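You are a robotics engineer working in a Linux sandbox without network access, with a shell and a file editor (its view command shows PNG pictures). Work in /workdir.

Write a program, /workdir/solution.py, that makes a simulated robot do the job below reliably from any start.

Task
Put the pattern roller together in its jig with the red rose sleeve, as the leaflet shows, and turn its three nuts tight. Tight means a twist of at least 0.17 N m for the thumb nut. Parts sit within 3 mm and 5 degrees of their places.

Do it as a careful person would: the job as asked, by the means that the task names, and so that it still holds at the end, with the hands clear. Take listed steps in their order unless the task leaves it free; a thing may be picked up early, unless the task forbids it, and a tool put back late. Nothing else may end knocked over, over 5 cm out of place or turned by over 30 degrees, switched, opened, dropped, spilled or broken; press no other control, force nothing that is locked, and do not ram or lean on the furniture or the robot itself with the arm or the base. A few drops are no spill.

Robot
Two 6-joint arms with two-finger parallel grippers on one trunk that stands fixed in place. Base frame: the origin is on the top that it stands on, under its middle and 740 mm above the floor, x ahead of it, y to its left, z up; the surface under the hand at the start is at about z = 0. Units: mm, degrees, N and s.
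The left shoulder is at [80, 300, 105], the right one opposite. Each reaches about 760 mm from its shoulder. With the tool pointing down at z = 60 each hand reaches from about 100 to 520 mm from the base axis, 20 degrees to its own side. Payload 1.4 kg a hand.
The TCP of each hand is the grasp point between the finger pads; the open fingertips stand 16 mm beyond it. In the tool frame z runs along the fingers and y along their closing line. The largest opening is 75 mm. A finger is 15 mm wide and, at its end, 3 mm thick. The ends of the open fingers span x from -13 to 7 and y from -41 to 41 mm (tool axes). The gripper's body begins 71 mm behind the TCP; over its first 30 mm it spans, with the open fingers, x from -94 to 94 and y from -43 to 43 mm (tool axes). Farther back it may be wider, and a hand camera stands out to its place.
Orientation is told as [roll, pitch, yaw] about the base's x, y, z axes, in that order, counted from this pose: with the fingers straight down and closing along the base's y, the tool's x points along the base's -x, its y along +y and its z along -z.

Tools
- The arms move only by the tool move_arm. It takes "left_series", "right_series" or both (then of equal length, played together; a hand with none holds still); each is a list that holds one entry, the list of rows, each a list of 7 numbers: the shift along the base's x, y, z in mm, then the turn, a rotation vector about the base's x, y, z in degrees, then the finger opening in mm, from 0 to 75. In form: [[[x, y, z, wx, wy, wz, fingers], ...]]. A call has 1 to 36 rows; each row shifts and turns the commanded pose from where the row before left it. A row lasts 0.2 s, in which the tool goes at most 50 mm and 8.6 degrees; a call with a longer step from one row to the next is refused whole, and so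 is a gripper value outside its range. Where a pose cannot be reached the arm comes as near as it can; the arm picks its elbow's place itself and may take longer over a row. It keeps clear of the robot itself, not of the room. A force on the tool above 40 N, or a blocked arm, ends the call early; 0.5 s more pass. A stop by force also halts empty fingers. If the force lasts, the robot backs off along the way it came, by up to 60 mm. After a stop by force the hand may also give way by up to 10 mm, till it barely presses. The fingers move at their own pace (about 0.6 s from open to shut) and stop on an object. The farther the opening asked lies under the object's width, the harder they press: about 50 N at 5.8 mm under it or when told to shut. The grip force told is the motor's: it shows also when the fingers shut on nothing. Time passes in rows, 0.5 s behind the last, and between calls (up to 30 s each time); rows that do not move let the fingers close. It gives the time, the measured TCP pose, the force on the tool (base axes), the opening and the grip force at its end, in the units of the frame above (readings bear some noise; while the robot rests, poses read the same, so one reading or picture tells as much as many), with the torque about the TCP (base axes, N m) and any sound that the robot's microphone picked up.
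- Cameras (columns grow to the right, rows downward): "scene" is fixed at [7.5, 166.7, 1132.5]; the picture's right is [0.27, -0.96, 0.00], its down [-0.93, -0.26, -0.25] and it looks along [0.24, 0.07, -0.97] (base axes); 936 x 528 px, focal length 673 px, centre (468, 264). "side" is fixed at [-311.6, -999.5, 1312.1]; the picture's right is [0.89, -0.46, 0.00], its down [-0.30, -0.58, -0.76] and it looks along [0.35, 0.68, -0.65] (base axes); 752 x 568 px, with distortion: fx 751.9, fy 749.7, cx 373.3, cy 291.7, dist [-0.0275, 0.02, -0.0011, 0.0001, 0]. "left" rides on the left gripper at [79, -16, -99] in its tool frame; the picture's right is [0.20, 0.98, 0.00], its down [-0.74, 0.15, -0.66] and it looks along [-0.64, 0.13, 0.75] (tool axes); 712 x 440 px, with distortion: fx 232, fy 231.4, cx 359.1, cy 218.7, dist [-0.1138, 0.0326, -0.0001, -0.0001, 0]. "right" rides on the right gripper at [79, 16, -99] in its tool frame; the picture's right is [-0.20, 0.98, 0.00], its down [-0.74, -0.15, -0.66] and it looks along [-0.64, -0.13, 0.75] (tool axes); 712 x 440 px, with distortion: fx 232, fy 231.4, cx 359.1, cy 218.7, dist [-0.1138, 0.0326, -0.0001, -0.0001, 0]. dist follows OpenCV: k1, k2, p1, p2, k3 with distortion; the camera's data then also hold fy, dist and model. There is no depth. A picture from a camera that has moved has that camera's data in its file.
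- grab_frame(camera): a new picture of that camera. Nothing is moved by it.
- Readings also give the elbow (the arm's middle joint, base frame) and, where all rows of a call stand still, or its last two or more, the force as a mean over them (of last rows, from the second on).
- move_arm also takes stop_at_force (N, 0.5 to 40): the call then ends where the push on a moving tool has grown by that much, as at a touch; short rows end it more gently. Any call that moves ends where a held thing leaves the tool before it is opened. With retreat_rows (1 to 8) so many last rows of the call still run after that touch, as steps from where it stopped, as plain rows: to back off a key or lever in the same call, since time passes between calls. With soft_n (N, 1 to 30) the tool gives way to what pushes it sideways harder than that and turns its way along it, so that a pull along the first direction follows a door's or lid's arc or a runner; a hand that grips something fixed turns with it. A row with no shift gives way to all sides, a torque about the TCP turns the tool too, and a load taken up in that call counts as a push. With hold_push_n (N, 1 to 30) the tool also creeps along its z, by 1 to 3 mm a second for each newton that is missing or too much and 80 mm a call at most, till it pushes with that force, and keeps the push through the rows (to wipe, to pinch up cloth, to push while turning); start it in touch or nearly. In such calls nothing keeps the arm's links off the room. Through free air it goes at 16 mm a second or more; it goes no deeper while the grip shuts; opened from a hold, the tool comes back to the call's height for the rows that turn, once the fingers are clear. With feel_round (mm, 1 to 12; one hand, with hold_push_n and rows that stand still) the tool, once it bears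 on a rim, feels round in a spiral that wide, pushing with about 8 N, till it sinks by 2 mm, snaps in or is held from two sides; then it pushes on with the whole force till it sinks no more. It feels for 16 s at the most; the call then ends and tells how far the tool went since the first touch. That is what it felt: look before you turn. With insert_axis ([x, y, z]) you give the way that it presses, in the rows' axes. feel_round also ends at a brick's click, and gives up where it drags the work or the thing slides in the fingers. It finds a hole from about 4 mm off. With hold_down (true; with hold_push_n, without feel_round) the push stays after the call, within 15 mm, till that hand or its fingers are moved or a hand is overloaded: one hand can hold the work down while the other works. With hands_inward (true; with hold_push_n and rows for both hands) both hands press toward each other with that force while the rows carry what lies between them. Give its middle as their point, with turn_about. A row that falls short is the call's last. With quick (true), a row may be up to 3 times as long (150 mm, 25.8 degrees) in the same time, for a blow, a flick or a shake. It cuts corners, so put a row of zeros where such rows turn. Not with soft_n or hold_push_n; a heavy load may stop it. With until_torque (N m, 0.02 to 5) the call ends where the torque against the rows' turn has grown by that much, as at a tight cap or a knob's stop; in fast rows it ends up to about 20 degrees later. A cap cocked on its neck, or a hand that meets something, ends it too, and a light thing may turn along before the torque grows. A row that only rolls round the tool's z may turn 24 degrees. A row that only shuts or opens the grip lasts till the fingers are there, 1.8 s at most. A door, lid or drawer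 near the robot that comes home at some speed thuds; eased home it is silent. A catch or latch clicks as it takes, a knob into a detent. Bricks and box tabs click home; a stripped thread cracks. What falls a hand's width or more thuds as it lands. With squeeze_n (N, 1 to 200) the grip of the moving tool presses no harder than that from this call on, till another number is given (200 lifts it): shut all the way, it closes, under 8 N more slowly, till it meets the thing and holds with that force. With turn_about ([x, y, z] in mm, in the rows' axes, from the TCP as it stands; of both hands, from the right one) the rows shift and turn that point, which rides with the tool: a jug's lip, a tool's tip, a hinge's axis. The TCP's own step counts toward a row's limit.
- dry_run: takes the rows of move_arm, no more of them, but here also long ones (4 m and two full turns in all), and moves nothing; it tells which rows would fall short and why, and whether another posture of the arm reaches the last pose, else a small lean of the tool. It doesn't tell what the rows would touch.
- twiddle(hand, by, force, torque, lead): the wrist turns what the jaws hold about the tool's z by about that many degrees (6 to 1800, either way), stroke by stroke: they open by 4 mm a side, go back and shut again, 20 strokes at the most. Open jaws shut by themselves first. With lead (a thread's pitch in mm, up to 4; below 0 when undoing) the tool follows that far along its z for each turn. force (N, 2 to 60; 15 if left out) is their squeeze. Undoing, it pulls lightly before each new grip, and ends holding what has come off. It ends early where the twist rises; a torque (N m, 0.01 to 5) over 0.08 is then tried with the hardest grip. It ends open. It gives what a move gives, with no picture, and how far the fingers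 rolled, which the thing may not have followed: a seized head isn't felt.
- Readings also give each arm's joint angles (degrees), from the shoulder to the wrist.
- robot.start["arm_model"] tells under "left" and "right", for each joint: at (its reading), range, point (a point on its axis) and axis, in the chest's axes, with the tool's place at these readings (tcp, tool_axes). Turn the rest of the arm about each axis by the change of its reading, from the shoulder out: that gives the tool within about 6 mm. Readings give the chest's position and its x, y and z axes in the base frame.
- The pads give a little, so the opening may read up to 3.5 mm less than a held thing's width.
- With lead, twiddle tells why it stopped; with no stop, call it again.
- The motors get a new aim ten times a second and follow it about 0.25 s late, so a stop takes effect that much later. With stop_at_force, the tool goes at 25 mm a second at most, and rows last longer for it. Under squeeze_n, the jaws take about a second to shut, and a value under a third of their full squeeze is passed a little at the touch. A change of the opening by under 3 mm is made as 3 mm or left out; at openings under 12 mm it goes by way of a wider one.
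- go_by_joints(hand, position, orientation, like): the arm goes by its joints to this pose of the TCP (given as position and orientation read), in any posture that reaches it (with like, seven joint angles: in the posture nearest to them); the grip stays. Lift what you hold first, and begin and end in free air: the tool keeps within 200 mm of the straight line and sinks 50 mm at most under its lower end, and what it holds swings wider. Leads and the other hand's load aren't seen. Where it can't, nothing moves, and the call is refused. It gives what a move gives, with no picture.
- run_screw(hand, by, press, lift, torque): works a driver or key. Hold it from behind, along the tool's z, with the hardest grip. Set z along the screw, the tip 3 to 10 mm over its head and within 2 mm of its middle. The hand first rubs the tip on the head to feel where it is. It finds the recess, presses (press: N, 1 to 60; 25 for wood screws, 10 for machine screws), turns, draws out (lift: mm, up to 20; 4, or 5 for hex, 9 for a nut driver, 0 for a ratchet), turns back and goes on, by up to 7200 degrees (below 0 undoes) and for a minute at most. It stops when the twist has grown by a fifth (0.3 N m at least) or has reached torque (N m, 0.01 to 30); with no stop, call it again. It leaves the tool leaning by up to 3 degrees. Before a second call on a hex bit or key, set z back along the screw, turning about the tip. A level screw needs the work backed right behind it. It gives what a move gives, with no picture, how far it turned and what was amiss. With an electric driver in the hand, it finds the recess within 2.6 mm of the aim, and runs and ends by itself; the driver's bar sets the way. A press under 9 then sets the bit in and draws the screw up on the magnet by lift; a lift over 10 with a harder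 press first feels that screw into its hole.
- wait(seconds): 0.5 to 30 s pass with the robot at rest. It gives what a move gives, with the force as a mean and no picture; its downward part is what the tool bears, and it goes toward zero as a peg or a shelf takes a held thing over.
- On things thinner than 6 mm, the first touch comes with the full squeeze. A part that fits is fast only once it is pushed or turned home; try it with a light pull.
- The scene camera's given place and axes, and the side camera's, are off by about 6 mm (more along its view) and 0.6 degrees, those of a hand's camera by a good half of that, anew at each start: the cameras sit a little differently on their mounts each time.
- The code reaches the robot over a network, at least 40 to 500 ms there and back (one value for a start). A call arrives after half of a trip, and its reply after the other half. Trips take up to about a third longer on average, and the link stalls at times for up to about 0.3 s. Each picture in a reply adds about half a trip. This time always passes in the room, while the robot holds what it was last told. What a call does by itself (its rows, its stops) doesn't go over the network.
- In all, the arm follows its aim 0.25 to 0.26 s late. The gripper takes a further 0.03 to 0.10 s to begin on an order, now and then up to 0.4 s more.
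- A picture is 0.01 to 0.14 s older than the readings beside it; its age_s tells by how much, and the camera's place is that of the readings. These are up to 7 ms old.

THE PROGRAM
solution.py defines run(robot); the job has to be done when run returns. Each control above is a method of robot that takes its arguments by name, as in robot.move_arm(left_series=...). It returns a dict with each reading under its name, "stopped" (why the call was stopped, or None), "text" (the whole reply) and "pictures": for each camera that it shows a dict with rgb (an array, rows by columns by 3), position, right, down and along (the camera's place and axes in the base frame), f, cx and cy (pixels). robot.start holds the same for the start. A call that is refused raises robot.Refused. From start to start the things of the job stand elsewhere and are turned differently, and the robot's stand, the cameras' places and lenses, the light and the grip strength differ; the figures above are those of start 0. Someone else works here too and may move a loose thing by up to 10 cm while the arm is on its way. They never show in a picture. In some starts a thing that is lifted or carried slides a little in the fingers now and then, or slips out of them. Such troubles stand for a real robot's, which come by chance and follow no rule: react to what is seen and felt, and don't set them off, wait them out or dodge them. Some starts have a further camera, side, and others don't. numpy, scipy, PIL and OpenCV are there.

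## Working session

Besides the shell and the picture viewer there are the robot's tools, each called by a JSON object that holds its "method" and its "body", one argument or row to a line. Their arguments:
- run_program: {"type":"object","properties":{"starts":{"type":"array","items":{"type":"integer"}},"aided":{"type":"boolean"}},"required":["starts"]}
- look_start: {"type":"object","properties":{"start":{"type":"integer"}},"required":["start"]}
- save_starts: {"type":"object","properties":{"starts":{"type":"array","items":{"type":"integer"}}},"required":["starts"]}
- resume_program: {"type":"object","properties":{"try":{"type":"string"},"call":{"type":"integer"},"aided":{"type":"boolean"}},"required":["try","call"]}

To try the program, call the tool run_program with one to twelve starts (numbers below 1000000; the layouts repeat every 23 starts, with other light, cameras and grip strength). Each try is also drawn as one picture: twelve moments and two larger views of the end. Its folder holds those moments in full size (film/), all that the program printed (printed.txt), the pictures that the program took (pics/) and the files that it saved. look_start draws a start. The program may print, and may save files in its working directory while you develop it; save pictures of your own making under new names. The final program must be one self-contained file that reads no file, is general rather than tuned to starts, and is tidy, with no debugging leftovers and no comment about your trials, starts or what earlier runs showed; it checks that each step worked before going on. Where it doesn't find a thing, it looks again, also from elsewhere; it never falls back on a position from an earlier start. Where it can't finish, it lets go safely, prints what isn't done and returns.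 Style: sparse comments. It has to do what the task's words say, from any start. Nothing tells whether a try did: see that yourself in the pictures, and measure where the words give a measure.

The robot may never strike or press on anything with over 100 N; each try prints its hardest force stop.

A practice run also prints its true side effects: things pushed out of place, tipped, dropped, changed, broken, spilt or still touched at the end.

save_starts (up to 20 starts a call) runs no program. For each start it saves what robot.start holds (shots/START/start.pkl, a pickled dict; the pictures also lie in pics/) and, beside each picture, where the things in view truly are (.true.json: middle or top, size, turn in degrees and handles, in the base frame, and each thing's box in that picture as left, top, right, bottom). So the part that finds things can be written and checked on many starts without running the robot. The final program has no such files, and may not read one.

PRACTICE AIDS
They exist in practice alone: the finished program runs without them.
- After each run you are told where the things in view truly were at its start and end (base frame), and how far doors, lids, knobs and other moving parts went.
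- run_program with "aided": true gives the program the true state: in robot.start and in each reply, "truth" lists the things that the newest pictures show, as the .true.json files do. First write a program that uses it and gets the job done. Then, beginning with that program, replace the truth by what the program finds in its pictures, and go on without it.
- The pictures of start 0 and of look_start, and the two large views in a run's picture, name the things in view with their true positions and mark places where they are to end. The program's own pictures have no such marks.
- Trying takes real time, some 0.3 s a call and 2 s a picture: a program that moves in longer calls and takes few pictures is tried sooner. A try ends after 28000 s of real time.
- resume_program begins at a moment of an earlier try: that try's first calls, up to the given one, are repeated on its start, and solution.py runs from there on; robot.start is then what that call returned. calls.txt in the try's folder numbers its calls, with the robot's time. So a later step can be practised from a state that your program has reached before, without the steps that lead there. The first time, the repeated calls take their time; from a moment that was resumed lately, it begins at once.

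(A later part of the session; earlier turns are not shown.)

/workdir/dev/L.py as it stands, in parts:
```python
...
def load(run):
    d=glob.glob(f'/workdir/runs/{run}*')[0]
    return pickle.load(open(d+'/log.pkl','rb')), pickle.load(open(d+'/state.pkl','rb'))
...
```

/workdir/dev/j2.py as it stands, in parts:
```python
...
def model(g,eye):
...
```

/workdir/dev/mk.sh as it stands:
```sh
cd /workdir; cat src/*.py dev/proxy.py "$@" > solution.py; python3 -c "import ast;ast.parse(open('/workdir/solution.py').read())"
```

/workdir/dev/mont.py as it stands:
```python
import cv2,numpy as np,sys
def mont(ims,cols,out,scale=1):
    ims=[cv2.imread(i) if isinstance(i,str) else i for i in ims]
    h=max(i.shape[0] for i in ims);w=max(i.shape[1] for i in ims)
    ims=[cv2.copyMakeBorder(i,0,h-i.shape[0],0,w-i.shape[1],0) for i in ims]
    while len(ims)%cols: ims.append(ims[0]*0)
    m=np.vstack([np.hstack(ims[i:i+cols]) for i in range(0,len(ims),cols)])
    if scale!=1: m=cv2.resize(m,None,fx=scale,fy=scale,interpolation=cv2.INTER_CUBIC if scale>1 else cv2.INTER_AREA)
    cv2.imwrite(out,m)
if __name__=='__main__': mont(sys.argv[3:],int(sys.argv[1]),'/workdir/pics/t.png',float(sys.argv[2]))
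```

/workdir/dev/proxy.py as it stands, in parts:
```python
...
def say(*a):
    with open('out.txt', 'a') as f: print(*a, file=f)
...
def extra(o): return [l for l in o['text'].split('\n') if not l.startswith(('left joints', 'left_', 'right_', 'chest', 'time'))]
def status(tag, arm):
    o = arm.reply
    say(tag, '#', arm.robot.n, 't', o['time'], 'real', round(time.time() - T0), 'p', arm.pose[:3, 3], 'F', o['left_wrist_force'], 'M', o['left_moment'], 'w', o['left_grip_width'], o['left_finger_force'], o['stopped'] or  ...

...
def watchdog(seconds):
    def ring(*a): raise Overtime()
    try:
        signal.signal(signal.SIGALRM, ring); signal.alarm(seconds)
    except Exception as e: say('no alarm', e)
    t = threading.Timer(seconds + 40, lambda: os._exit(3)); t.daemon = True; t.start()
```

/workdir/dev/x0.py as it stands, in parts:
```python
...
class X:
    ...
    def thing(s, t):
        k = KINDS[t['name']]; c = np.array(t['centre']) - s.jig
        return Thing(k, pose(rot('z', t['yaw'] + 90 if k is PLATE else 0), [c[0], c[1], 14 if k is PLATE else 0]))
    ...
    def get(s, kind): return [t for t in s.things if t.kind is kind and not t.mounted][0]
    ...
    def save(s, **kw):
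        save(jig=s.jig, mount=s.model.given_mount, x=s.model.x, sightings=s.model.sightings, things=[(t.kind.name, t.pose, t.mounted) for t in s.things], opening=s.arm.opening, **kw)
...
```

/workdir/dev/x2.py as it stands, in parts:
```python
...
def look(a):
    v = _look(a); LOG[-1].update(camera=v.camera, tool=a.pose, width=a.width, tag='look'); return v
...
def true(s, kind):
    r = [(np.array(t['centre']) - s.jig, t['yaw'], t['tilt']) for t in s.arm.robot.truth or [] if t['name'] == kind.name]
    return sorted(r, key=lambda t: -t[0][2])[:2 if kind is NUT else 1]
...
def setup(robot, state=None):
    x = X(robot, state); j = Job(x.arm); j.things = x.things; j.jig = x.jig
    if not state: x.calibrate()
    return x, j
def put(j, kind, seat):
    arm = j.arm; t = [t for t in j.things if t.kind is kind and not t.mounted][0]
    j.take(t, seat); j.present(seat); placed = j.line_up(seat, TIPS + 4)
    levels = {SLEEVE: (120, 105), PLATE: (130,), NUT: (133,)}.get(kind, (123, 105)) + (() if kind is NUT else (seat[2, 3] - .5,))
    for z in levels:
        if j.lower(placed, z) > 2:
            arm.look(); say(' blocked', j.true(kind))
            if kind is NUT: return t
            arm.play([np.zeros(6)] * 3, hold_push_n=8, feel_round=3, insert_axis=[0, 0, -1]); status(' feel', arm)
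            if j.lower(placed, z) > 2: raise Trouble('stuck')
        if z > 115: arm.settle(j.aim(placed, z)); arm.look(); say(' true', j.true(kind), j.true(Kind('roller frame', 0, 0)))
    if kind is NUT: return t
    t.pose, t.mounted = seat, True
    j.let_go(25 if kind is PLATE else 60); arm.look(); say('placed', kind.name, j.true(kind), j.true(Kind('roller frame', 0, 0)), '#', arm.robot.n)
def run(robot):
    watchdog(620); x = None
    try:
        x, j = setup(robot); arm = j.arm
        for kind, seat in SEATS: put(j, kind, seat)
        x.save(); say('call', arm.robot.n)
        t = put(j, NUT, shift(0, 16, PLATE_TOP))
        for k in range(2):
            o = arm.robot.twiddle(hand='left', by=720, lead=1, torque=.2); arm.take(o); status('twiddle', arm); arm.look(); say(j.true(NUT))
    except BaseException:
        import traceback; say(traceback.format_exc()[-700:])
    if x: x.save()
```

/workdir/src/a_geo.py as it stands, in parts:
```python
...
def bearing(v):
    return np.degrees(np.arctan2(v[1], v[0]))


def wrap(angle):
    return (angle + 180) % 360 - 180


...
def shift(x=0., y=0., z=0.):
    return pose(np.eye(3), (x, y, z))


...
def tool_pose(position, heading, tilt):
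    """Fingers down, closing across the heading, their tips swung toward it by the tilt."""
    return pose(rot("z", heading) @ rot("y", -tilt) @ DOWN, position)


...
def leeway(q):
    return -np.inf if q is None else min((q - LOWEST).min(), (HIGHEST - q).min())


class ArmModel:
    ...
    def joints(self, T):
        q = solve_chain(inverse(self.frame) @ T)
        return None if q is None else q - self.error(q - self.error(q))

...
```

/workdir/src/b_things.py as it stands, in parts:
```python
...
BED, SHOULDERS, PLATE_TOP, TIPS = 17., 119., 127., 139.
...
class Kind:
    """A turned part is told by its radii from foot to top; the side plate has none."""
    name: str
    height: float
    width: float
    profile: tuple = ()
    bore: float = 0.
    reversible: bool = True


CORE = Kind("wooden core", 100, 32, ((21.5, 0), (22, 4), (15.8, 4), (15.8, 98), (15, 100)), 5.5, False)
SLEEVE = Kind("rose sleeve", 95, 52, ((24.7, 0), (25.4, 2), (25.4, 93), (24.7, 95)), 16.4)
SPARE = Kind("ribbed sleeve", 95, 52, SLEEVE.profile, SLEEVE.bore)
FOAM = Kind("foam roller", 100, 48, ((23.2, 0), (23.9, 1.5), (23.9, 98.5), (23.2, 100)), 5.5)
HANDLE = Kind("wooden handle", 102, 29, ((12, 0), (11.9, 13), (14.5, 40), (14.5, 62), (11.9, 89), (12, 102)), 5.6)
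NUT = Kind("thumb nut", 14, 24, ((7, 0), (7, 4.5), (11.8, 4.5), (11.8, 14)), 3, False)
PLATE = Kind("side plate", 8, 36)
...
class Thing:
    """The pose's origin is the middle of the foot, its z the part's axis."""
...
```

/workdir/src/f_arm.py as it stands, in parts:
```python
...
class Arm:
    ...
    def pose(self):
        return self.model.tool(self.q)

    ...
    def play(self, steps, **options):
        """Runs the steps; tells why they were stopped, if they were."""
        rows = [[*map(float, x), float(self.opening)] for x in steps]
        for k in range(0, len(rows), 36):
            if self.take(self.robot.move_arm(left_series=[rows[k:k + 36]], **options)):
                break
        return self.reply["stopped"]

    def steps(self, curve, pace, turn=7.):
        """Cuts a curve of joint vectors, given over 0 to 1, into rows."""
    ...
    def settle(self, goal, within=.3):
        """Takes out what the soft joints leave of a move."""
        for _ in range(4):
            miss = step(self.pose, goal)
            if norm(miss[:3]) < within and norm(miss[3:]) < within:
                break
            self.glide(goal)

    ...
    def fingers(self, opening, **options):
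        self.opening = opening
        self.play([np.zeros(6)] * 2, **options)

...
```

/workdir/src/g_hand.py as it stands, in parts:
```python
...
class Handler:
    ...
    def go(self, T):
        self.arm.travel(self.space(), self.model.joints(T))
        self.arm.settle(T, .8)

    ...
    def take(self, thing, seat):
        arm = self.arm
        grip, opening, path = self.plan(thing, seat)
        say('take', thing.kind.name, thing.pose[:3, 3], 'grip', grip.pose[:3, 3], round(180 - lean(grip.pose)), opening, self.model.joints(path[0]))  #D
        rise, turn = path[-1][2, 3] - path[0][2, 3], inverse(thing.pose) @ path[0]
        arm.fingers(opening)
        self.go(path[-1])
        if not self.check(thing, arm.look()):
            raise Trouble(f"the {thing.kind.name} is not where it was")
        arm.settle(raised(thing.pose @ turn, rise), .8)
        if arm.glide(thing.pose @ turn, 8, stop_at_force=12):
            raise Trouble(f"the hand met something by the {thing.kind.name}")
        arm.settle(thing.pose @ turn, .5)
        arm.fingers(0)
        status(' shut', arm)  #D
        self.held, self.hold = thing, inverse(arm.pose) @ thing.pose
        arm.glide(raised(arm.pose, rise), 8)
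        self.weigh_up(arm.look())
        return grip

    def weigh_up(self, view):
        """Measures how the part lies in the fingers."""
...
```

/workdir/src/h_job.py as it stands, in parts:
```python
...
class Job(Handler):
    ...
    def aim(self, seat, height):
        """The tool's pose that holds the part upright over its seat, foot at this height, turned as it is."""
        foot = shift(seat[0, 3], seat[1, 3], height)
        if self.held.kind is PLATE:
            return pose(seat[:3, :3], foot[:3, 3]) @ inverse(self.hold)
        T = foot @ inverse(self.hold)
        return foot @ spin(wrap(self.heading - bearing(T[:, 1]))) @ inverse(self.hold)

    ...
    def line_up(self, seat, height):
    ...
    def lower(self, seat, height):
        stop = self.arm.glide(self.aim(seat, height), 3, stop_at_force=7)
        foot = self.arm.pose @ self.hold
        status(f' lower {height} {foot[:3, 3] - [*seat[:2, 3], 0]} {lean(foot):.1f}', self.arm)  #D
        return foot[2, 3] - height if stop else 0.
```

```bash
cd /workdir; for d in $(ls -d runs/012*); do echo == $d; grep -v '^cal\|^views' $d/out.txt | sed 's/array//g; s/  */ /g' | cut -c1-190 | head -100 > /tmp/o; [ $d = runs/012_start4 ] && cat /tmp/o || grep 'placed\|blocked\|feel\|twid\|Trouble\|^\[' /tmp/o; done
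```

```text
== runs/012_start18
placed wooden core [(([ 0., 68., 67.]), -75.0, 0)] [(([ 0., 0., 74.]), -90.0, 0)] # 61
 j.take(t, seat); j.present(seat); placed = j.line_up(seat, TIPS + 4)
 placed = self.sight(np.r_[seat[:2, 3], TIPS]) @ seat
 raise Trouble(f"can't make out the {kind.name} in the fingers")
<run_path>.Trouble: can't make out the rose sleeve in the fingers
== runs/012_start4
x [-0.3 0.6 -0.1 2.7 -0. -0.6 2.6 -1.5 5.9 -0.3 0.2 -0. 12. 0.6 -6.2 -0.1 -1.3 0. 0.3 0.2 -0.2 -0.7]
take wooden core [-84. -27. 0.] grip [ 0. 0. 86.] 20 48 [-22.6 -28.7 133.5 52.9 89.6 -2.4]
 check wooden core 134 0.79 [ 1.6 0.3 -1.4 0. 0. 0. ]
 shut # 37 t 61.4 real 46 p [-81.1 -25.9 85.1] F [-0.1, 1.1, 0.4] M [-0.02, 0.02, -0.01] w 29.6 56.6 
 hold 104 0.81 [-0.4 0.1 -0.3 -0.5 0.4 0.2] mid [-83. -27.7 104.8] lean 0.6 [(([-84., -28., 106.]), -121.0, 1)]
 present [-32.6 3.1 75.1 78.7 91. 2.4] 7.9
 hold 106 0.83 [ 0.1 -0.1 -0.1 0. 0. -0. ] mid [ 0.6 67.3 196.9] lean 0.3 [(([ 1., 66., 197.]), -106.0, 1)]
 frame 231 0.88 [-0.4 0.8 -0.1 -0.1 -0.1 0. ]
 hold 106 0.83 [-0. -0. 0. 0. 0. -0.] mid [ -0.7 67.5 194.6] lean 0.3 [(([ 0., 66., 195.]), -106.0, 1)]
 frame 230 0.88 [-0.6 0.6 -0.2 -0.2 -0.1 -0. ]
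 lower 123 [ -0.4 -0.5 123.9] 0.2 # 52 t 79.4 real 69 p [ -0.7 68.6 209.9] F [0.5, 0.4, 1.6] M [0.0, 0.02, -0.03] w 29.6 57.2 
 true [(([ -1., 66., 173.]), -106.0, 0)] [(([ 0., 0., 74.]), -90.0, 0)]
 lower 105 [ 1.7 -0.4 104.7] 0.2 # 58 t 85.7 real 76 p [ 1.3 68.3 190.7] F [2.4, 1.4, 0.8] M [-0.01, 0.04, 0.01] w 29.6 57.3 
 lower 16.5 [ 1.4 2.2 18.2] 0.4 # 59 t 92.4 real 84 p [ 0.3 70.8 104.2] F [0.6, 0.6, 2.0] M [-0.02, 0.03, 0.01] w 29.6 57.1 
placed wooden core [(([-1., 68., 67.]), -106.0, 0)] [(([ 0., 0., 74.]), -90.0, 0)] # 62
take rose sleeve [ -8. 168. 0.] grip [ 0. 0. 81.] 20 68 [-46.6 11.5 100.5 45.3 92. 3.1]
 check rose sleeve 125 0.77 [ 0.7 1.8 -1.3 0. 0. 0. ]
 shut # 71 t 108.8 real 96 p [ -7.3 170.3 80.3] F [2.5, 1.6, 4.5] M [-0.13, 0.13, 0.06] w 39.6 50.9 
Traceback (most recent call last):
 File "solution.py", line 1062, in run
 for kind, seat in SEATS: put(j, kind, seat)
 ~~~^^^^^^^^^^^^^^^
 File "solution.py", line 1046, in put
 j.take(t, seat); j.present(seat); placed = j.line_up(seat, TIPS + 4)
 ~~~~~~^^^^^^^^^
 File "solution.py", line 851, in take
 self.weigh_up(arm.look())
 ~~~~~~~~~~~~~^^^^^^^^^^^^
 File "solution.py", line 858, in weigh_up
 raise Trouble(f"the {kind.name} is not in the fingers")
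<run_path>.Trouble: the rose sleeve is not in the fingers

== runs/012_start9
placed wooden core [(([ 0., 67., 67.]), -10.0, 0)] [(([ 0., 0., 74.]), -90.0, 0)] # 55
 j.take(t, seat); j.present(seat); placed = j.line_up(seat, TIPS + 4)
 placed = self.sight(np.r_[seat[:2, 3], TIPS]) @ seat
 raise Trouble(f"the {kind.name} is not in the fingers")
<run_path>.Trouble: the rose sleeve is not in the fingers
```

```bash
cd /workdir; python3 - <<'EOF'
exec(open('/workdir/dev/L.py').read())
ims=[]
for r in ('012_start4','012_start9','012_start18'):
    L,st=load(r); o=[o for o in L if 'camera' in o][-1]; ims.append(cv2.resize(o['pictures']['left']['rgb'][:300,210:510,::-1],None,fx=1.5,fy=1.5))
    print([(o['n'],o['left_grip_width'],o['left_finger_force']) for o in L[-12:] if 'left_grip_width' in o])
mont(ims,3,'pics/t.png')
EOF
grep -h 'hold\|shut' runs/012_start18/out.txt | tail -3 | cut -c1-200;  grep -h 'hold\|shut' runs/012_start9/out.txt | tail -2| cut -c1-200
```

```text
[(63, 68.4, 0.1), (64, 68.4, 0.2), (65, 68.4, 0.0), (67, 68.4, 0.1), (68, 68.4, 0.0), (69, 68.4, 0.1), (70, 68.4, 0.1), (71, 39.6, 50.9), (72, 39.6, 51.9)]
[(62, 67.6, 0.0), (63, 67.6, 0.1), (64, 67.6, 0.1), (65, 67.6, 0.0), (66, 67.6, 0.0), (67, 67.6, 0.1), (68, 40.0, 49.2), (69, 40.0, 49.4), (71, 39.7, 48.9), (72, 39.7, 48.9)]
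[(68, 68.4, 0.1), (69, 68.4, 0.0), (70, 68.4, 0.1), (71, 68.4, 0.0), (72, 40.7, 48.4), (73, 40.7, 47.5), (75, 40.7, 47.2), (76, 40.7, 47.6), (77, 40.7, 47.5), (78, 40.7, 47.4)]
 shut # 72 t 99.2 real 88 p [-24.7 145.7  78.5] F [-0.3, 0.8, 0.4] M [0.03, -0.01, -0.02] w 40.7 48.4  ['head pan, tilt: [38.5, 57.8]']
  hold 43 0.43 [ 1.1 -1.7 -1.4  0.2  0.8 -0.1] mid [-23.3 144.6 101.3] lean 0.9 [(array([-27., 145., 102.]), 162.0, 0)]
  hold 39 0.39 [ 1.3 -0.4 -0.8  0.2  0.4 -0.1] mid [  0.7  67.3 194.2] lean 0.7 [(array([ -3.,  67., 194.]), 147.0, 1)]
 shut # 68 t 117.5 real 101 p [122.7  68.2  79.1] F [0.2, 0.1, 0.1] M [-0.01, 0.02, 0.0] w 40.0 49.2  
  hold 40 0.43 [-2.1 -2.3 -0.6  0.5 -0.5 -0.2] mid [123.4  66.  101.4] lean 0.8 [(array([120.,  69., 103.]), -23.0, 0)]
```

View /workdir/pics/t.png

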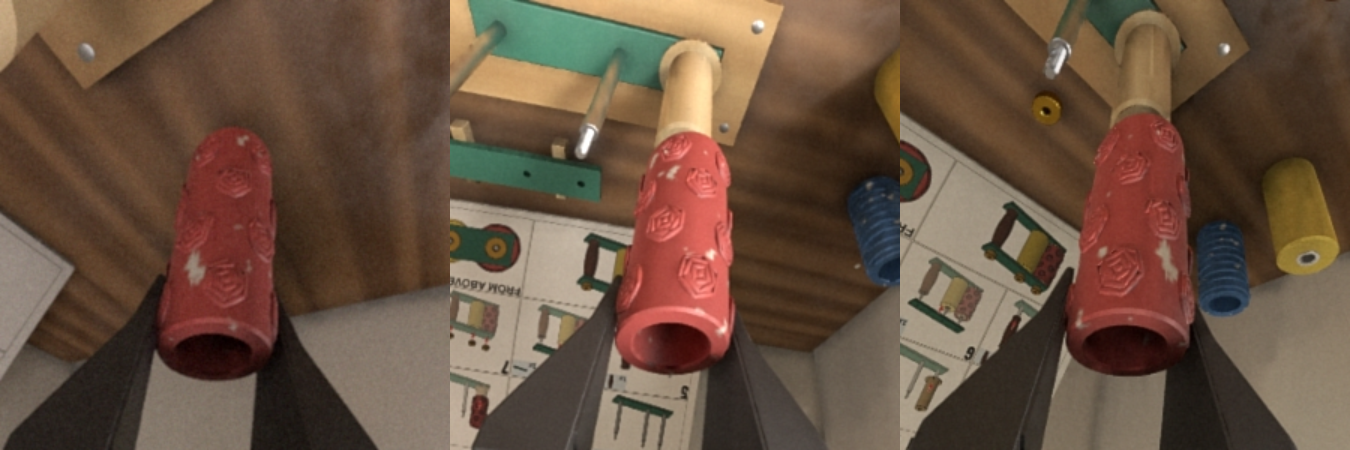

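```bash
cd /workdir; python3 - <<'EOF'
p='src/b_things.py'; s=open(p).read()
s=s.replace("    reversible: bool = True\n","    reversible: bool = True\n    squeeze: float = 200.\n")
s=s.replace("(24.7, 95)), 16.4)","(24.7, 95)), 16.4, squeeze=8)").replace("(23.2, 100)), 5.5)","(23.2, 100)), 5.5, squeeze=8)")
open(p,'w').write(s)
p='src/g_hand.py'; s=open(p).read()
s=s.replace("arm.fingers(0)\n","arm.fingers(0, squeeze_n=thing.kind.squeeze)\n")
open(p,'w').write(s)
p='dev/x2.py'; s=open(p).read()
s=s.replace("{SLEEVE: (120, 105), PLATE: (130,), NUT: (133,)}.get(kind, (123, 105))","{SLEEVE: (121, 110), PLATE: (133,), NUT: (133,)}.get(kind, (123, 112))")
s=s.replace("if z > 115: arm.settle(j.aim(placed, z)); arm.look();","if 115 < z < 130 and z > seat[2, 3] + 2: arm.settle(j.aim(placed, z)); j.weigh_up(arm.look());")
s=s.replace("traceback.format_exc()[-700:]","traceback.format_exc()[-300:]")
open(p,'w').write(s)
EOF
sh dev/mk.sh dev/x0.py dev/x2.py
```

```text
(no output)
```

{"method": "run_program", "body": {
  "starts": [4,9],
  "aided": true
}}

```text
start 4: the program ran to its end; ended at 392 s after 255 calls; force stops 0; side effects: none; picture: runs/013_start4/film.png
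truly, at the start (base frame, mm): wooden core middle [241.0, 373.0, 50.0], turned -121.0 degrees; rose sleeve middle [317.0, 568.0, 48.0], turned -143.0 degrees; foam roller middle [148.0, 583.0, 50.0], turned -41.0 degrees; wooden handle middle [195.0, 300.0, 51.0], turned 109.0 degrees; side plate middle [411.0, 218.0, 18.0], turned -86.0 degrees; thumb nut middle [296.0, 267.0, 7.0], turned -102.0 degrees; thumb nut middle [203.0, 227.0, 7.0], turned 18.0 degrees; thumb nut middle [449.0, 410.0, 7.0], turned 106.0 degrees; plate rest middle [411.0, 218.0, 7.0], turned -86.0 degrees; roller frame middle [325.0, 400.0, 74.0], turned -90.0 degrees; door leaflet middle [614.0, -290.0, 133.0], turned -90.0 degrees; corner rose middle [385.0, 100.0, 10.0], turned -87.0 degrees; corner rose middle [450.0, 100.0, 10.0], turned -92.0 degrees; roller leaflet middle [607.0, 413.0, 133.0], turned -90.0 degrees; short beading strip middle [275.0, 95.0, 8.0], turned -91.0 degrees; long beading strip middle [345.0, -68.0, 8.0], turned 0.0 degrees
truly, at the end (base frame, mm): wooden core middle [324.0, 467.0, 67.0], turned -106.0 degrees; rose sleeve middle [324.0, 468.0, 69.0], turned -158.0 degrees; foam roller middle [324.0, 416.0, 67.0], turned -39.0 degrees; wooden handle middle [325.0, 332.0, 68.0], turned 88.0 degrees; side plate middle [324.0, 400.0, 123.0], turned -90.0 degrees; thumb nut middle [324.0, 437.0, 139.0], turned 75.0 degrees; thumb nut middle [203.0, 227.0, 7.0], turned 18.0 degrees; thumb nut middle [449.0, 410.0, 7.0], turned 106.0 degrees; roller frame middle [325.0, 400.0, 74.0], turned -90.0 degrees; door leaflet middle [614.0, -290.0, 133.0], turned -90.0 degrees; plate rest middle [411.0, 218.0, 7.0], turned -86.0 degrees; long beading strip middle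 [345.0, -68.0, 8.0], turned 0.0 degrees; roller leaflet middle [607.0, 413.0, 133.0], turned -90.0 degrees; ribbed sleeve middle [395.0, 670.0, 48.0], turned 0.0 degrees; knob holder middle [435.0, -575.0, 13.0], turned -90.0 degrees; long beading strip middle [345.0, -20.0, 8.0], turned 2.0 degrees

start 9: the program ran to its end; ended at 481 s after 234 calls; force stops 0; side effects: none; picture: runs/013_start9/film.png
truly, at the start (base frame, mm): wooden core middle [223.0, 202.0, 50.0], turned -34.0 degrees; rose sleeve middle [445.0, 267.0, 48.0], turned -23.0 degrees; foam roller middle [292.0, 425.0, 50.0], turned -155.0 degrees; wooden handle middle [155.0, 146.0, 51.0], turned 46.0 degrees; side plate middle [439.0, 121.0, 18.0], turned -90.0 degrees; thumb nut middle [247.0, 28.0, 7.0], turned -50.0 degrees; thumb nut middle [385.0, -15.0, 7.0], turned -146.0 degrees; thumb nut middle [361.0, 46.0, 7.0], turned 4.0 degrees; long beading strip middle [345.0, -268.0, 8.0], turned 0.0 degrees; long beading strip middle [345.0, -220.0, 8.0], turned 2.0 degrees; roller frame middle [325.0, 200.0, 74.0], turned -90.0 degrees; corner rose middle [385.0, -162.0, 10.0], turned -94.0 degrees; corner rose middle [450.0, -162.0, 10.0], turned -85.0 degrees; ribbed sleeve middle [395.0, 470.0, 48.0], turned 0.0 degrees; plate rest middle [439.0, 121.0, 7.0], turned -90.0 degrees; short beading strip middle [275.0, -160.0, 8.0], turned -88.0 degrees
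truly, at the end (base frame, mm): wooden core middle [325.0, 268.0, 67.0], turned -11.0 degrees; rose sleeve middle [325.0, 268.0, 69.0], turned 44.0 degrees; foam roller middle [325.0, 217.0, 67.0], turned 109.0 degrees; wooden handle middle [326.0, 134.0, 68.0], turned 58.0 degrees; side plate middle [325.0, 200.0, 123.0], turned -90.0 degrees; thumb nut middle [325.0, 217.0, 138.0], turned 6.0 degrees; thumb nut middle [385.0, -15.0, 7.0], turned -146.0 degrees; thumb nut middle [361.0, 46.0, 7.0], turned 4.0 degrees; roller frame middle [325.0, 201.0, 74.0], turned -90.0 degrees; long beading strip middle [345.0, -268.0, 8.0], turned 0.0 degrees; long beading strip middle [345.0, -220.0, 8.0], turned 2.0 degrees; corner rose middle [385.0, -162.0, 10.0], turned -94.0 degrees; corner rose middle [450.0, -162.0, 10.0], turned -85.0 degrees; plate rest middle [439.0, 121.0, 7.0], turned -90.0 degrees; short beading strip middle [275.0, -160.0, 8.0], turned -88.0 degrees; corner rose middle [385.0, -100.0, 10.0], turned -87.0 degrees
```

```bash
cd /workdir; cat > dev/o.sh <<'EOF'
grep -v '^cal\|^views' /workdir/runs/$1/out.txt | sed 's/array//g; s/  */ /g; s/ real [0-9]*//; s/ M \[[^]]*\]//; s/\[(\[ 0., 0., 74.\]), -90.0, 0)\]//; s/\[(((\?\[ 0., 0., 74.\]), -90.0, 0)\]//; s/\[.head pan[^]]*\].\]//' | cut -c1-${2:-170}
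EOF
sh dev/o.sh 013_start4 | tail -n +14; echo; sh dev/o.sh 013_start9 | grep 'placed\|blocked\|feel\|twid\|Trouble\|^\['
```

```text
 lower 112 [ 0.8 -1.5 111. ] 0.2 # 55 t 82.3 p [ -0.4 66.9 196.4] F [1.1, 0.6, 0.9] w 29.2 57.1 
 lower 16.5 [ 1.1 0.7 16. ] 0.2 # 56 t 89.5 p [ -0.4 68.8 101.5] F [-0.1, -0.3, 4.0] w 29.2 56.9 
placed wooden core [(([ 0., 68., 67.]), -107.0, 0)]  # 59
take rose sleeve [ -8. 168. 0.] grip [ 0. 0. 81.] 20 68 [-46.6 11.6 100.3 45.3 92. 3.1]
 check rose sleeve 130 0.8 [ 0.5 1.7 -1.8 0. 0. 0. ]
 shut # 73 t 111.5 p [ -7.9 170.1 78.5] F [0.0, 0.4, -0.3] w 49.2 7.0 
 hold 84 0.76 [-1.5 -0.2 0.1 0.1 -0.1 -0. ] mid [ -6.5 169.3 100.6] lean 0.2 [(([ -8., 168., 102.]), -143.0, 0)]
 present [-32.3 2.8 76.8 78.1 91.6 2.6] 7.6
 hold 85 0.77 [-0.3 0. 0.1 0.1 -0.1 -0. ] mid [ -0.6 66.9 193.1] lean 0.3 [(([ -2., 66., 194.]), -158.0, 0)]
 frame 164 0.9 [ 0.3 -0.2 -0.1 -0.1 -0.1 -0. ]
 hold 82 0.74 [ 0.1 -0.2 -0.1 0.1 0.1 -0. ] mid [ 0.8 66.6 191.6] lean 0.2 [(([ 0., 64., 192.]), -158.0, 0)]
 frame 171 0.92 [-0.3 1. 0. -0. -0. 0.1]
 lower 121 [ -1. -0.8 120.8] 0.4 # 88 t 130.0 p [ -2.2 67.1 200.7] F [1.2, 0.6, 0.1] w 51.2 9.6 
 hold 84 0.74 [ 0.1 -0. -0.2 -0.2 -0.1 0.1] mid [ -1.3 68.1 169. ] lean 0.3 [(([ -2., 66., 170.]), -158.0, 0)]
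 true [(([ -2., 66., 170.]), -158.0, 0)] 
 lower 110 [ 0.5 -0.1 109.8] 0.2 # 94 t 135.9 p [ -1. 67.9 189.6] F [1.3, 1.2, -0.3] w 51.2 10.0 
 lower 20.5 [ 0.4 1.7 21.5] 0.4 # 95 t 142.7 p [ -0.8 70.3 101.2] F [0.5, -0.7, -0.8] w 51.2 9.6 
placed rose sleeve [(([-1., 68., 69.]), -158.0, 0)]  # 98
take foam roller [-177. 183. 0.] grip [ 0. 0. 86.] 26 64 [-74.5 -9.5 121.5 38.8 89. -4.2]
 check foam roller 121 0.76 [-0.9 -1. -0.8 0. 0. 0. ]
 shut # 112 t 166.4 p [-177. 183.3 85.2] F [-0.4, 0.1, 0.3] w 46.8 10.6 
 hold 85 0.74 [-2.5 -1.2 0.9 -0.1 -0.6 0. ] mid [-179.7 182.9 105.4] lean 0.6 [(([-179., 184., 105.]), -41.0, 0)]
 present [-18.8 -2.3 80.9 82.4 110.1 48.5] 6.2
 hold 88 0.75 [-0.3 -0.4 -0.4 0.1 -0.5 -0.1] mid [ -1.1 15.9 196.9] lean 0.6 [(([ 0., 16., 196.]), -41.0, 0)]
 frame 116 1.0 [-0.4 -0.3 -0.1 -0.1 0. -0. ]
 hold 91 0.79 [ 0.1 -0.1 -0.1 0.1 -0. -0. ] mid [ -2.2 15.1 193.6] lean 0.3 [(([ -2., 16., 193.]), -41.0, 1)]
 frame 119 1.0 [ 0. -0.6 -0.2 -0.1 -0. -0.1]
 hold 88 0.77 [-0.1 0. 0. -0. -0. 0. ] mid [ -2.8 15.4 193.1] lean 0.1 [(([ -2., 15., 192.]), -41.0, 1)]
 frame 121 1.0 [-0.7 -0.2 -0.1 -0. 0.1 -0.1]
 lower 123 [ -0.4 2.3 123.1] 0.2 # 133 t 191.3 p [ -1.6 18.8 208.2] F [2.2, 0.2, 0.9] w 46.8 10.2 
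 hold 88 0.76 [-0. 0. 0. 0. -0. -0.] mid [ -2.3 14.8 173. ] lean 0.2 [(([ -2., 15., 172.]), -41.0, 1)]
 true [(([ -2., 15., 172.]), -41.0, 1)] 
 lower 112 [ 0.4 1.6 120. ] 0.4 # 139 t 197.0 p [ -1.4 17.9 205.1] F [-0.7, -0.9, -1.5] w 46.8 10.0 stopped in row 4 (left hand): the force on the tool changed by as much
 blocked [(([ -2., 16., 170.]), -41.0, 2)]
 feel # 141 t 206.6 p [ 0.3 16.5 125.2] F [0.5, 0.6, 0.7] w 46.8 10.0 ['the left tool went since the first touch: [1.8, -0.4, -79.6]']
 lower 112 [ 1.8 0.1 111.7] 0.7 # 142 t 212.2 p [ -0.7 16.6 196.8] F [-3.1, -0.1, -2.4] w 46.8 9.4 
 lower 16.5 [ 2. -0.9 16.5] 0.2 # 143 t 219.4 p [ 0.2 15.7 101.6] F [1.9, -0.3, 4.4] w 46.8 9.1 
placed foam roller [(([-1., 16., 67.]), -39.0, 0)]  # 146
take wooden handle [-130. -100. 0.] grip [ 0. 0. 64.] 20 45 [ 4.6 -42.9 143.7 60.5 101.3 33.3]
 check wooden handle 121 0.86 [ 1. 0.7 -1.4 0. 0. 0. ]
 shut # 159 t 241.0 p [-129.1 -99.4 62.8] F [0.6, -0.8, 0.0] w 27.8 57.7 
 hold 69 0.86 [-1. -0.7 -0.6 -0.5 0.6 0.2] mid [-127.8 -99.7 130.1] lean 0.7 [(([-129., -101., 130.]), 108.0, 1)]
 present [-7.2 -9.2 92.5 74. 90.6 2.8] 11.2
 hold 63 0.78 [-0.1 0. 0.1 -0.1 0. 0.1] mid [ 1. -66.8 197.6] lean 0.1 [(([ -1., -67., 198.]), 88.0, 1)]
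 frame 299 0.95 [-0.2 0.2 -0. -0. -0. 0. ]
 hold 62 0.77 [-0.1 -0.2 0.1 0.1 -0. -0.1] mid [ 0.1 -67.3 194.1] lean 0.1 [(([ -2., -68., 194.]), 89.0, 1)]
 frame 304 0.97 [-0.4 0.3 0.1 0. 0. -0. ]
 lower 123 [ 0.8 -1.1 123.1] 0.2 # 174 t 258.6 p [ -1.4 -66.7 186.4] F [0.6, 1.3, 0.3] w 27.6 56.7 
 hold 64 0.78 [ 0.3 0.3 -0.1 -0.1 0.1 0. ] mid [ -1. -66.4 174.7] lean 0.2 [(([ -2., -68., 175.]), 88.0, 1)]
 true [(([ -2., -68., 175.]), 88.0, 1)] 
 lower 112 [ 0.2 -0.5 110.9] 0.1 # 180 t 264.4 p [ -2. -66.4 174.2] F [0.9, 0.7, 1.4] w 27.6 57.3 
 lower 16.5 [ 1. -0.2 17.5] 0.2 # 181 t 271.7 p [ -1. -65.9 80.7] F [0.0, 0.5, 1.0] w 27.6 57.5 
placed wooden handle [(([ 0., -68., 68.]), 88.0, 0)]  # 184
take side plate [ 86. -182. 14.] grip [ 0. -20. 6.] 0 52 [ 10.1 19.8 104.8 53.2 90. 104.4]
 check side plate 199 1.0 [ 0.4 0.9 0.2 0. 0. -0.2]
 shut # 195 t 293.0 p [ 88.9 -201.4 20.4] F [0.5, 0.4, 0.1] w 35.0 57.2 
 hold 99 0.96 [-1.6 -2.4 0.1 -0.1 -0. -0.1] mid [ 83.4 -180.8 60.4] lean 0.1 [(([ 83., -181., 60.]), -86.0, 0)]
 present [-25.1 2.3 95. 80.2 90.4 65. ] 8.0
 hold 109 0.96 [ 0.2 0.1 2.4 -0.2 1.2 0.1] mid [ -1.9 -1.2 148.2] lean 1.2 [(([ -2., -2., 148.]), -90.0, 1)]
 frame 160 1.0 [-0. -0.1 -0. 0. 0. 0. ]
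 hold 115 0.98 [-0. 0. 0.1 -0.1 0.1 0. ] mid [ -1.4 -2. 147.2] lean 0.1 [(([ -2., -1., 147.]), -90.0, 1)]
 frame 152 1.0 [ 0.3 -1.1 -0.1 -0.1 -0.1 -0.2]
 lower 133 [ 0.2 0.3 139.8] 0.2 # 212 t 312.3 p [ -0.6 -22.8 148.3] F [-1.6, -0.5, -0.9] w 35.0 56.8 stopped in row 4 (left hand): the force on the tool changed by as muc
 blocked [(([ -1., -2., 144.]), -90.0, 1)]
 feel # 214 t 318.7 p [ -0.3 -21. 128.3] F [0.1, 0.1, 1.9] w 35.0 56.5 stopped in row 3 (left hand): it sank and bears again, or is held from two sides; the commanded pos
 lower 133 [ 0.3 0.7 131.8] 0.3 # 215 t 320.5 p [ -0.6 -22.5 140.1] F [-1.0, 0.6, -2.6] w 35.0 56.8 
 lower 118.5 [ 0.2 1.2 120.4] 0.5 # 216 t 322.6 p [ -0.8 -22. 128.7] F [1.8, 1.8, 2.0] w 35.0 56.9 stopped in row 5 (left hand): the force on the tool changed by as much 
placed side plate [(([ -1., -1., 123.]), -90.0, 0)]  # 219
take thumb nut [ -29. -133. 0.] grip [ 0. 0. 19.] 0 40 [ 19.3 -1.9 130.5 49.3 89.8 -70.5]
 check thumb nut 72 0.85 [ 1. 2. -0. 0. 0. -0.]
 shut # 235 t 349.0 p [ -28.6 -130.6 18.8] F [-1.1, 0.0, 0.0] w 22.4 57.4 
 hold 22 0.56 [ 0.3 0. 0.6 0. 0.4 -0. ] mid [ -28.4 -132.3 41.6] lean 0.5 [(([ -31., -132., 42.]), -102.0, 0), (([-122., -173., 7.]), 18.0, 0)]
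 present [-23.8 11.9 81.1 84.3 90.5 1.4] 3.3
 hold 39 1.0 [ 0.4 -1.7 0.1 0.1 -1.3 0. ] mid [ 0.2 13.9 153.1] lean 1.6 [(([ 0., 14., 154.]), 13.0, 1), (([-122., -173., 7.]), 18.0, 0)]
 frame 156 0.91 [-0.9 -1.4 0.8 -0. 0. -0.2]
 hold 39 1.0 [ 0. -0.1 -0.2 0. -0.6 0. ] mid [ -1.8 15.1 150.4] lean 0.8 [(([ -2., 14., 151.]), 13.0, 1), (([-122., -173., 7.]), 18.0, 0)]
 frame 142 0.9 [-1.2 -0.1 0.7 -0. 0. 0.1]
 lower 133 [ -0.9 0.4 138.9] 0.3 # 250 t 366.8 p [ -1.7 17.7 158.2] F [-1.1, -0.6, -1.5] w 22.4 56.9 stopped in row 3 (left hand): the force on the tool changed by as muc
 blocked [(([ -2., 15., 147.]), 13.0, 2), (([-122., -173., 7.]), 18.0, 0)]
twiddle # 252 t 388.8 p [ 3.9 19.2 154.6] F [-0.3, 0.2, 0.1] w 0.0 43.4 the grip shut on nothing ['fingers rolled: 100.0', 'strokes: 2', 'stopped: the grip shut on nothin
[(([ -1., 37., 139.]), 75.0, 90), (([-122., -173., 7.]), 18.0, 0)]
twiddle # 254 t 391.4 p [ 3.9 19.3 154.6] F [-0.7, -0.9, -0.9] w 0.0 44.0 the jaws are shut, and hold nothing ['fingers rolled: 0.0', 'strokes: 0', 'stopped: the jaws are
[(([ -1., 37., 139.]), 75.0, 90), (([-122., -173., 7.]), 18.0, 0)]

placed wooden core [(([ 1., 67., 67.]), -10.0, 0)]  # 52
 blocked [(([ -3., 65., 165.]), 45.0, 1)]
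 feel # 87 t 155.4 p [ 1.2 69. 118.3] F [-1.2, -0.5, -1.5] w 50.8 10.7 
placed rose sleeve [(([-2., 67., 69.]), 46.0, 0)]  # 92
placed foam roller [(([ 0., 16., 67.]), 109.0, 0)]  # 131
placed wooden handle [(([ 0., -67., 68.]), 56.0, 0)] [(([-1., 0., 74.]), -90.0, 0)] # 160
 blocked [(([ 2., 2., 144.]), -90.0, 0)]
 feel # 195 t 338.4 p [ -2.4 -13.6 126.6] F [-0.6, 0.8, 1.2] w 35.4 52.4 stopped in row 3 (left hand): it sank and bears again, or is held from two sides; the commanded p
 blocked [(([ -1., 0., 127.]), -91.0, 2)]
 feel # 199 t 360.4 p [ -1.5 -13.1 125.7] F [-3.4, 2.3, 6.7] w 35.1 52.7 ['the left tool went since the first touch: [0.2, 0.2, -1.3]']
placed side plate [(([ -1., 2., 123.]), -90.0, 0)] [(([ 0., 1., 74.]), -90.0, 0)] # 203
twiddle # 231 t 472.8 p [ 14.2 13.6 147.8] F [2.0, 0.0, 0.1] w 75.1 0.1 ['fingers rolled: 720.0', 'strokes: 6']
[(([ 0., 15., 138.]), 0.0, 0), (([ 60., -215., 7.]), -146.0, 0)]
twiddle # 233 t 480.3 p [ 15.2 12.2 148.4] F [-1.4, 0.0, -0.4] w 0.6 0.0 the jaws are shut, and hold nothing ['fingers rolled: 0.0', 'strokes: 0', 'stopped: the jaws are 
[(([ 0., 17., 138.]), 6.0, 0), (([ 60., -215., 7.]), -146.0, 0)]
```

```bash
cd /workdir; sh dev/o.sh 013_start9 200 | grep -A8 'take thumb' | tail -4;  sh dev/o.sh 013_start9 200 | tail -9 | head -5; cat > dev/x3.py <<'EOF'
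def run(robot):
    watchdog(330); x = None
    try:
        x, j = setup(robot, '/workdir/runs/013_start4/state.pkl'); arm = j.arm; arm.opening = 43
        j.things = [t for t in j.things if t.kind is not NUT] + [Thing(NUT, shift(*p)) for p in ((-29, -133), (-122, -173), (124, 10))]
        seat = shift(0, 16, PLATE_TOP); t = j.things[-3]
        j.take(t, seat)
        H = lambda q6: bearing(-j.model.shoulder + seat[:3, 3]) + q6
        T = lambda h, z: tool_pose([*placed[:2, 3], z], h, 0)
        placed = seat
        hs = [h for h in range(-180, 180, 2) if leeway(j.model.joints(T(h, 163))) > 1.5]; say(hs[0], hs[-1], len(hs))
        j.heading = hs[-1] + 90
        j.go(j.aim(seat, TIPS + 6)); placed = j.line_up(seat, TIPS + 3)
        if j.lower(placed, 130) > 7:
            arm.play([np.zeros(6)] * 3, hold_push_n=5, feel_round=3, insert_axis=[0, 0, -1]); status(' feel', arm)
        j.weigh_up(arm.look())
        z = arm.pose[2, 3]; top, low = hs[-1], hs[0]; pitch = 1.5
        def turn(a, b, z0, z1, deg=8.3, **kw):
            return arm.play(arm.steps(lambda k: j.model.joints(T(a + k * (b - a), z0 + k * (z1 - z0))), 20, deg), **kw)
        for n in range(12):
            stop = turn(top, low, z, z - pitch * .6, until_torque=.15, **(dict(hold_push_n=3) if n == 0 else {})); status('stroke', arm)
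            arm.look(); tr = j.true(NUT)[0]; say('   ', tr, j.true(Kind('roller frame', 0, 0)))
            h = wrap(bearing(arm.pose[:, 1]) - 90); z = tr[0][2] + 12
            if stop and z < 147.5: break
            arm.fingers(34); turn(h, top, z, z); arm.settle(T(top, z), .6); arm.fingers(0); status('  back', arm)
        arm.fingers(34); turn(h, 40, z, z); arm.settle(T(40, z), .6); arm.fingers(0); status('  back', arm)
        for k in range(14):
            turn(40 - 4 * k, 36 - 4 * k, z, z); arm.look(); say(round(bearing(arm.pose[:, 1]) - 90, 1), arm.reply['left_moment'], j.true(NUT)[0], extra(arm.reply))
    except BaseException:
        import traceback; say(traceback.format_exc()[-500:])
    if x: x.save()
EOF
sh dev/mk.sh dev/x0.py dev/x2.py dev/x3.py; sed -n 217,221p runs/013_start4/calls.txt
```

```text
 hold 36 0.92 [-0.4 0.1 0.4 -0. -0.6 -0. ] mid [ 0.7 15.8 152.7] lean 0.6 [(([ 0., 15., 153.]), -9.0, 1), (([ 60., -215., 7.]), -146.0, 0)]
 frame 136 0.76 [ 0.4 2.2 0.7 0.1 -0. -0.2]
 hold 37 0.95 [-0.2 0.1 0.2 -0. -0.4 -0. ] mid [ -0.2 19.2 149.4] lean 0.3 [(([ -1., 18., 150.]), -9.0, 2), (([ 60., -215., 7.]), -146.0, 0)]
 frame 135 0.76 [ 0.3 2.3 0.6 0. -0. -0.2]
 hold 36 0.92 [-0.4 0.1 0.4 -0. -0.6 -0. ] mid [ 0.7 15.8 152.7] lean 0.6 [(([ 0., 15., 153.]), -9.0, 1), (([ 60., -215., 7.]), -146.0, 0)]
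 frame 136 0.76 [ 0.4 2.2 0.7 0.1 -0. -0.2]
 hold 37 0.95 [-0.2 0.1 0.2 -0. -0.4 -0. ] mid [ -0.2 19.2 149.4] lean 0.3 [(([ -1., 18., 150.]), -9.0, 2), (([ 60., -215., 7.]), -146.0, 0)]
 frame 135 0.76 [ 0.3 2.3 0.6 0. -0. -0.2]
 lower 133 [ 1.1 -1.2 133.2] 0.2 # 230 t 403.6 p [ 1.4 16.7 153.3] F [1.1, 0.0, -0.2] w 22.3 52.6 
217 324.0 s move_arm
218 325.6 s move_arm
219 325.8 s grab_frame
220 327.2 s move_arm
221 334.6 s move_arm
```

{"method": "resume_program", "body": {
  "try": "013_start4",
  "call": 219,
  "aided": true
}}

```text
start 4: the program ran to its end; ended at 470 s after 92 calls; force stops 8, the hardest at 65 N; side effects: roller frame is still touched; roller cheek is still touched; picture: runs/014_start4/film.png
truly, at the start (base frame, mm): wooden core middle [241.0, 373.0, 50.0], turned -121.0 degrees; rose sleeve middle [317.0, 568.0, 48.0], turned -143.0 degrees; foam roller middle [148.0, 583.0, 50.0], turned -41.0 degrees; wooden handle middle [195.0, 300.0, 51.0], turned 109.0 degrees; side plate middle [411.0, 218.0, 18.0], turned -86.0 degrees; thumb nut middle [296.0, 267.0, 7.0], turned -102.0 degrees; thumb nut middle [203.0, 227.0, 7.0], turned 18.0 degrees; thumb nut middle [449.0, 410.0, 7.0], turned 106.0 degrees; plate rest middle [411.0, 218.0, 7.0], turned -86.0 degrees; roller frame middle [325.0, 400.0, 74.0], turned -90.0 degrees; door leaflet middle [614.0, -290.0, 133.0], turned -90.0 degrees; corner rose middle [385.0, 100.0, 10.0], turned -87.0 degrees; corner rose middle [450.0, 100.0, 10.0], turned -92.0 degrees; roller leaflet middle [607.0, 413.0, 133.0], turned -90.0 degrees; short beading strip middle [275.0, 95.0, 8.0], turned -91.0 degrees; long beading strip middle [345.0, -68.0, 8.0], turned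 0.0 degrees
truly, at the end (base frame, mm): wooden core middle [324.0, 468.0, 67.0], turned -106.0 degrees; rose sleeve middle [325.0, 469.0, 69.0], turned -158.0 degrees; foam roller middle [324.0, 417.0, 68.0], turned -39.0 degrees; wooden handle middle [324.0, 334.0, 69.0], turned 88.0 degrees; side plate middle [323.0, 401.0, 124.0], turned -90.0 degrees; thumb nut middle [480.0, 284.0, 12.0], turned -10.0 degrees; thumb nut middle [203.0, 227.0, 7.0], turned 18.0 degrees; thumb nut middle [449.0, 410.0, 7.0], turned 106.0 degrees; roller frame middle [324.0, 401.0, 75.0], turned -90.0 degrees; door leaflet middle [614.0, -290.0, 133.0], turned -90.0 degrees; plate rest middle [411.0, 218.0, 7.0], turned -86.0 degrees; long beading strip middle [345.0, -68.0, 8.0], turned 0.0 degrees; ribbed sleeve middle [395.0, 670.0, 48.0], turned 0.0 degrees; roller leaflet middle [607.0, 413.0, 133.0], turned -90.0 degrees; knob holder middle [435.0, -575.0, 13.0], turned -90.0 degrees; long beading strip middle [345.0, -20.0, 8.0], turned 2.0 degrees
```

```bash
cd /workdir; sh dev/o.sh $(basename $(ls -d runs/* | tail -1)) 175 | sed 's/, ((\[-122.*//' ; grep stroke $(ls -d runs/* | tail -1)/out.txt | grep -o 'M \[[^]]*\]' | tr '\n' ' '
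```

```text
take thumb nut [ -29. -133. 0.] grip [ 0. 0. 19.] 0 40 [ 19.3 -1.9 130.5 49.3 89.8 -70.5]
 check thumb nut 71 0.84 [ 1. 2.2 0.1 0. 0. -0. ]
 shut # 14 t 347.1 p [ -27.2 -131.7 18.8] F [0.6, -0.2, -0.7] w 22.2 57.2 
 hold 37 0.95 [ 0.6 -0.7 0.4 -0. -0.6 -0. ] mid [ -27.3 -131.3 43. ] lean 0.5 [(([ -28., -133., 43.]), -103.0, 0)
-100 146 124
 hold 31 0.79 [-0.3 0.2 0.1 -0. -0.5 0. ] mid [ -1.9 13.1 151.6] lean 0.3 [(([ -2., 14., 152.]), 134.0, 1)
 frame 148 0.85 [-0.8 -2.2 0.3 -0.2 -0. -0.2]
 hold 33 0.85 [-0.1 0.1 0.1 -0.1 -0.3 -0. ] mid [ -1.7 11.5 149.7] lean 0.3 [(([ -2., 12., 150.]), 133.0, 1)
 frame 149 0.85 [-1. -1.6 0.6 -0.1 -0. -0.2]
 hold 33 0.85 [-0.2 0. 0.2 -0. -0.2 -0. ] mid [ -2. 11.4 148.8] lean 0.3 [(([ -2., 12., 150.]), 134.0, 2)
 frame 152 0.87 [-0.6 -1.9 0.5 -0.2 -0. -0.2]
 lower 130 [ 0.2 -0.7 139. ] 0.1 # 35 t 373.4 p [ -2.2 13.2 158.5] F [1.6, 1.2, 2.2] w 22.2 56.6 stopped in row 4 (left hand): the force on the tool changed by as much as was 
 feel # 36 t 390.8 p [ -3.1 14.6 157.5] F [-1.9, -2.4, 3.8] w 22.2 56.8 ['the left tool went since the first touch: [-0.2, 0.2, 0.1]']
 hold 33 0.85 [ 0.1 -0.1 0. 0. 0. -0. ] mid [ -2.4 12. 144.9] lean 2.3 [(([ -1., 11., 147.]), 133.0, 4)
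stroke # 38 t 397.9 p [ -5.4 23.2 155. ] F [2.0, 2.4, 4.7] w 22.2 57.4 
 (([ -6., 24., 144.]), -112.0, 4) 
 back # 46 t 412.1 p [ 1.4 16.3 157.3] F [-0.6, -1.0, -0.4] w 0.0 39.8 ['heard: thud']
stroke # 47 t 418.9 p [ 2.5 17.9 156.1] F [2.5, 0.3, 0.9] w 0.0 40.3 
 (([ 155., -116., 12.]), -10.0, 90) 
 back # 55 t 436.5 p [ -2.3 17.2 141.8] F [-1.0, 2.3, 4.5] w 5.0 57.9 ['stops so far: 4, the hardest at 65 N']
stroke # 56 t 438.3 p [ -3.2 17.5 142.3] F [0.3, 2.4, 4.5] w 4.8 56.9 stopped in row 4 (left hand): the torque grew by the amount asked; the commanded pose is now the measured
 (([ 155., -116., 12.]), -10.0, 90) [(([-1., -1., 75.]), -90.0, 1)]
 back # 64 t 451.3 p [ -6.3 15.5 141.5] F [-0.2, 0.0, 5.1] w 5.0 57.2 ['stops so far: 8, the hardest at 65 N']
36.9 [0.18, 0.13, 0.11] (([ 155., -116., 12.]), -10.0, 90) ['stops so far: 8, the hardest at 65 N']
33.1 [0.23, 0.14, 0.05] (([ 155., -116., 12.]), -10.0, 90) ['stops so far: 8, the hardest at 65 N']
28.6 [0.16, 0.15, 0.11] (([ 155., -116., 12.]), -10.0, 90) ['stops so far: 8, the hardest at 65 N']
25.1 [0.25, 0.16, 0.08] (([ 155., -116., 12.]), -10.0, 90) ['stops so far: 8, the hardest at 65 N']
20.6 [0.23, 0.13, 0.03] (([ 155., -116., 12.]), -10.0, 90) ['stops so far: 8, the hardest at 65 N']
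16.6 [0.18, 0.17, 0.08] (([ 155., -116., 12.]), -10.0, 90) ['stops so far: 8, the hardest at 65 N']
12.9 [0.18, 0.16, 0.14] (([ 155., -116., 12.]), -10.0, 90) ['stops so far: 8, the hardest at 65 N']
9.3 [0.23, 0.14, 0.11] (([ 155., -116., 12.]), -10.0, 90) ['stops so far: 8, the hardest at 65 N']
5.0 [0.29, 0.11, 0.12] (([ 155., -116., 12.]), -10.0, 90) ['stops so far: 8, the hardest at 65 N']
1.0 [0.34, 0.14, 0.09] (([ 155., -116., 12.]), -10.0, 90) ['stops so far: 8, the hardest at 65 N']
-3.1 [0.32, 0.12, 0.12] (([ 155., -116., 12.]), -10.0, 90) ['stops so far: 8, the hardest at 65 N']
-7.0 [0.32, 0.12, 0.12] (([ 155., -116., 12.]), -10.0, 90) ['stops so far: 8, the hardest at 65 N']
-11.3 [0.42, 0.1, 0.05] (([ 155., -116., 12.]), -10.0, 90) ['stops so far: 8, the hardest at 65 N']
-15.1 [0.49, 0.12, 0.16] (([ 155., -116., 12.]), -10.0, 90) ['stops so far: 8, the hardest at 65 N']
M [-0.02, -0.05, 0.03] M [0.0, -0.02, -0.02] M [-0.33, 0.2, -0.02] 
```

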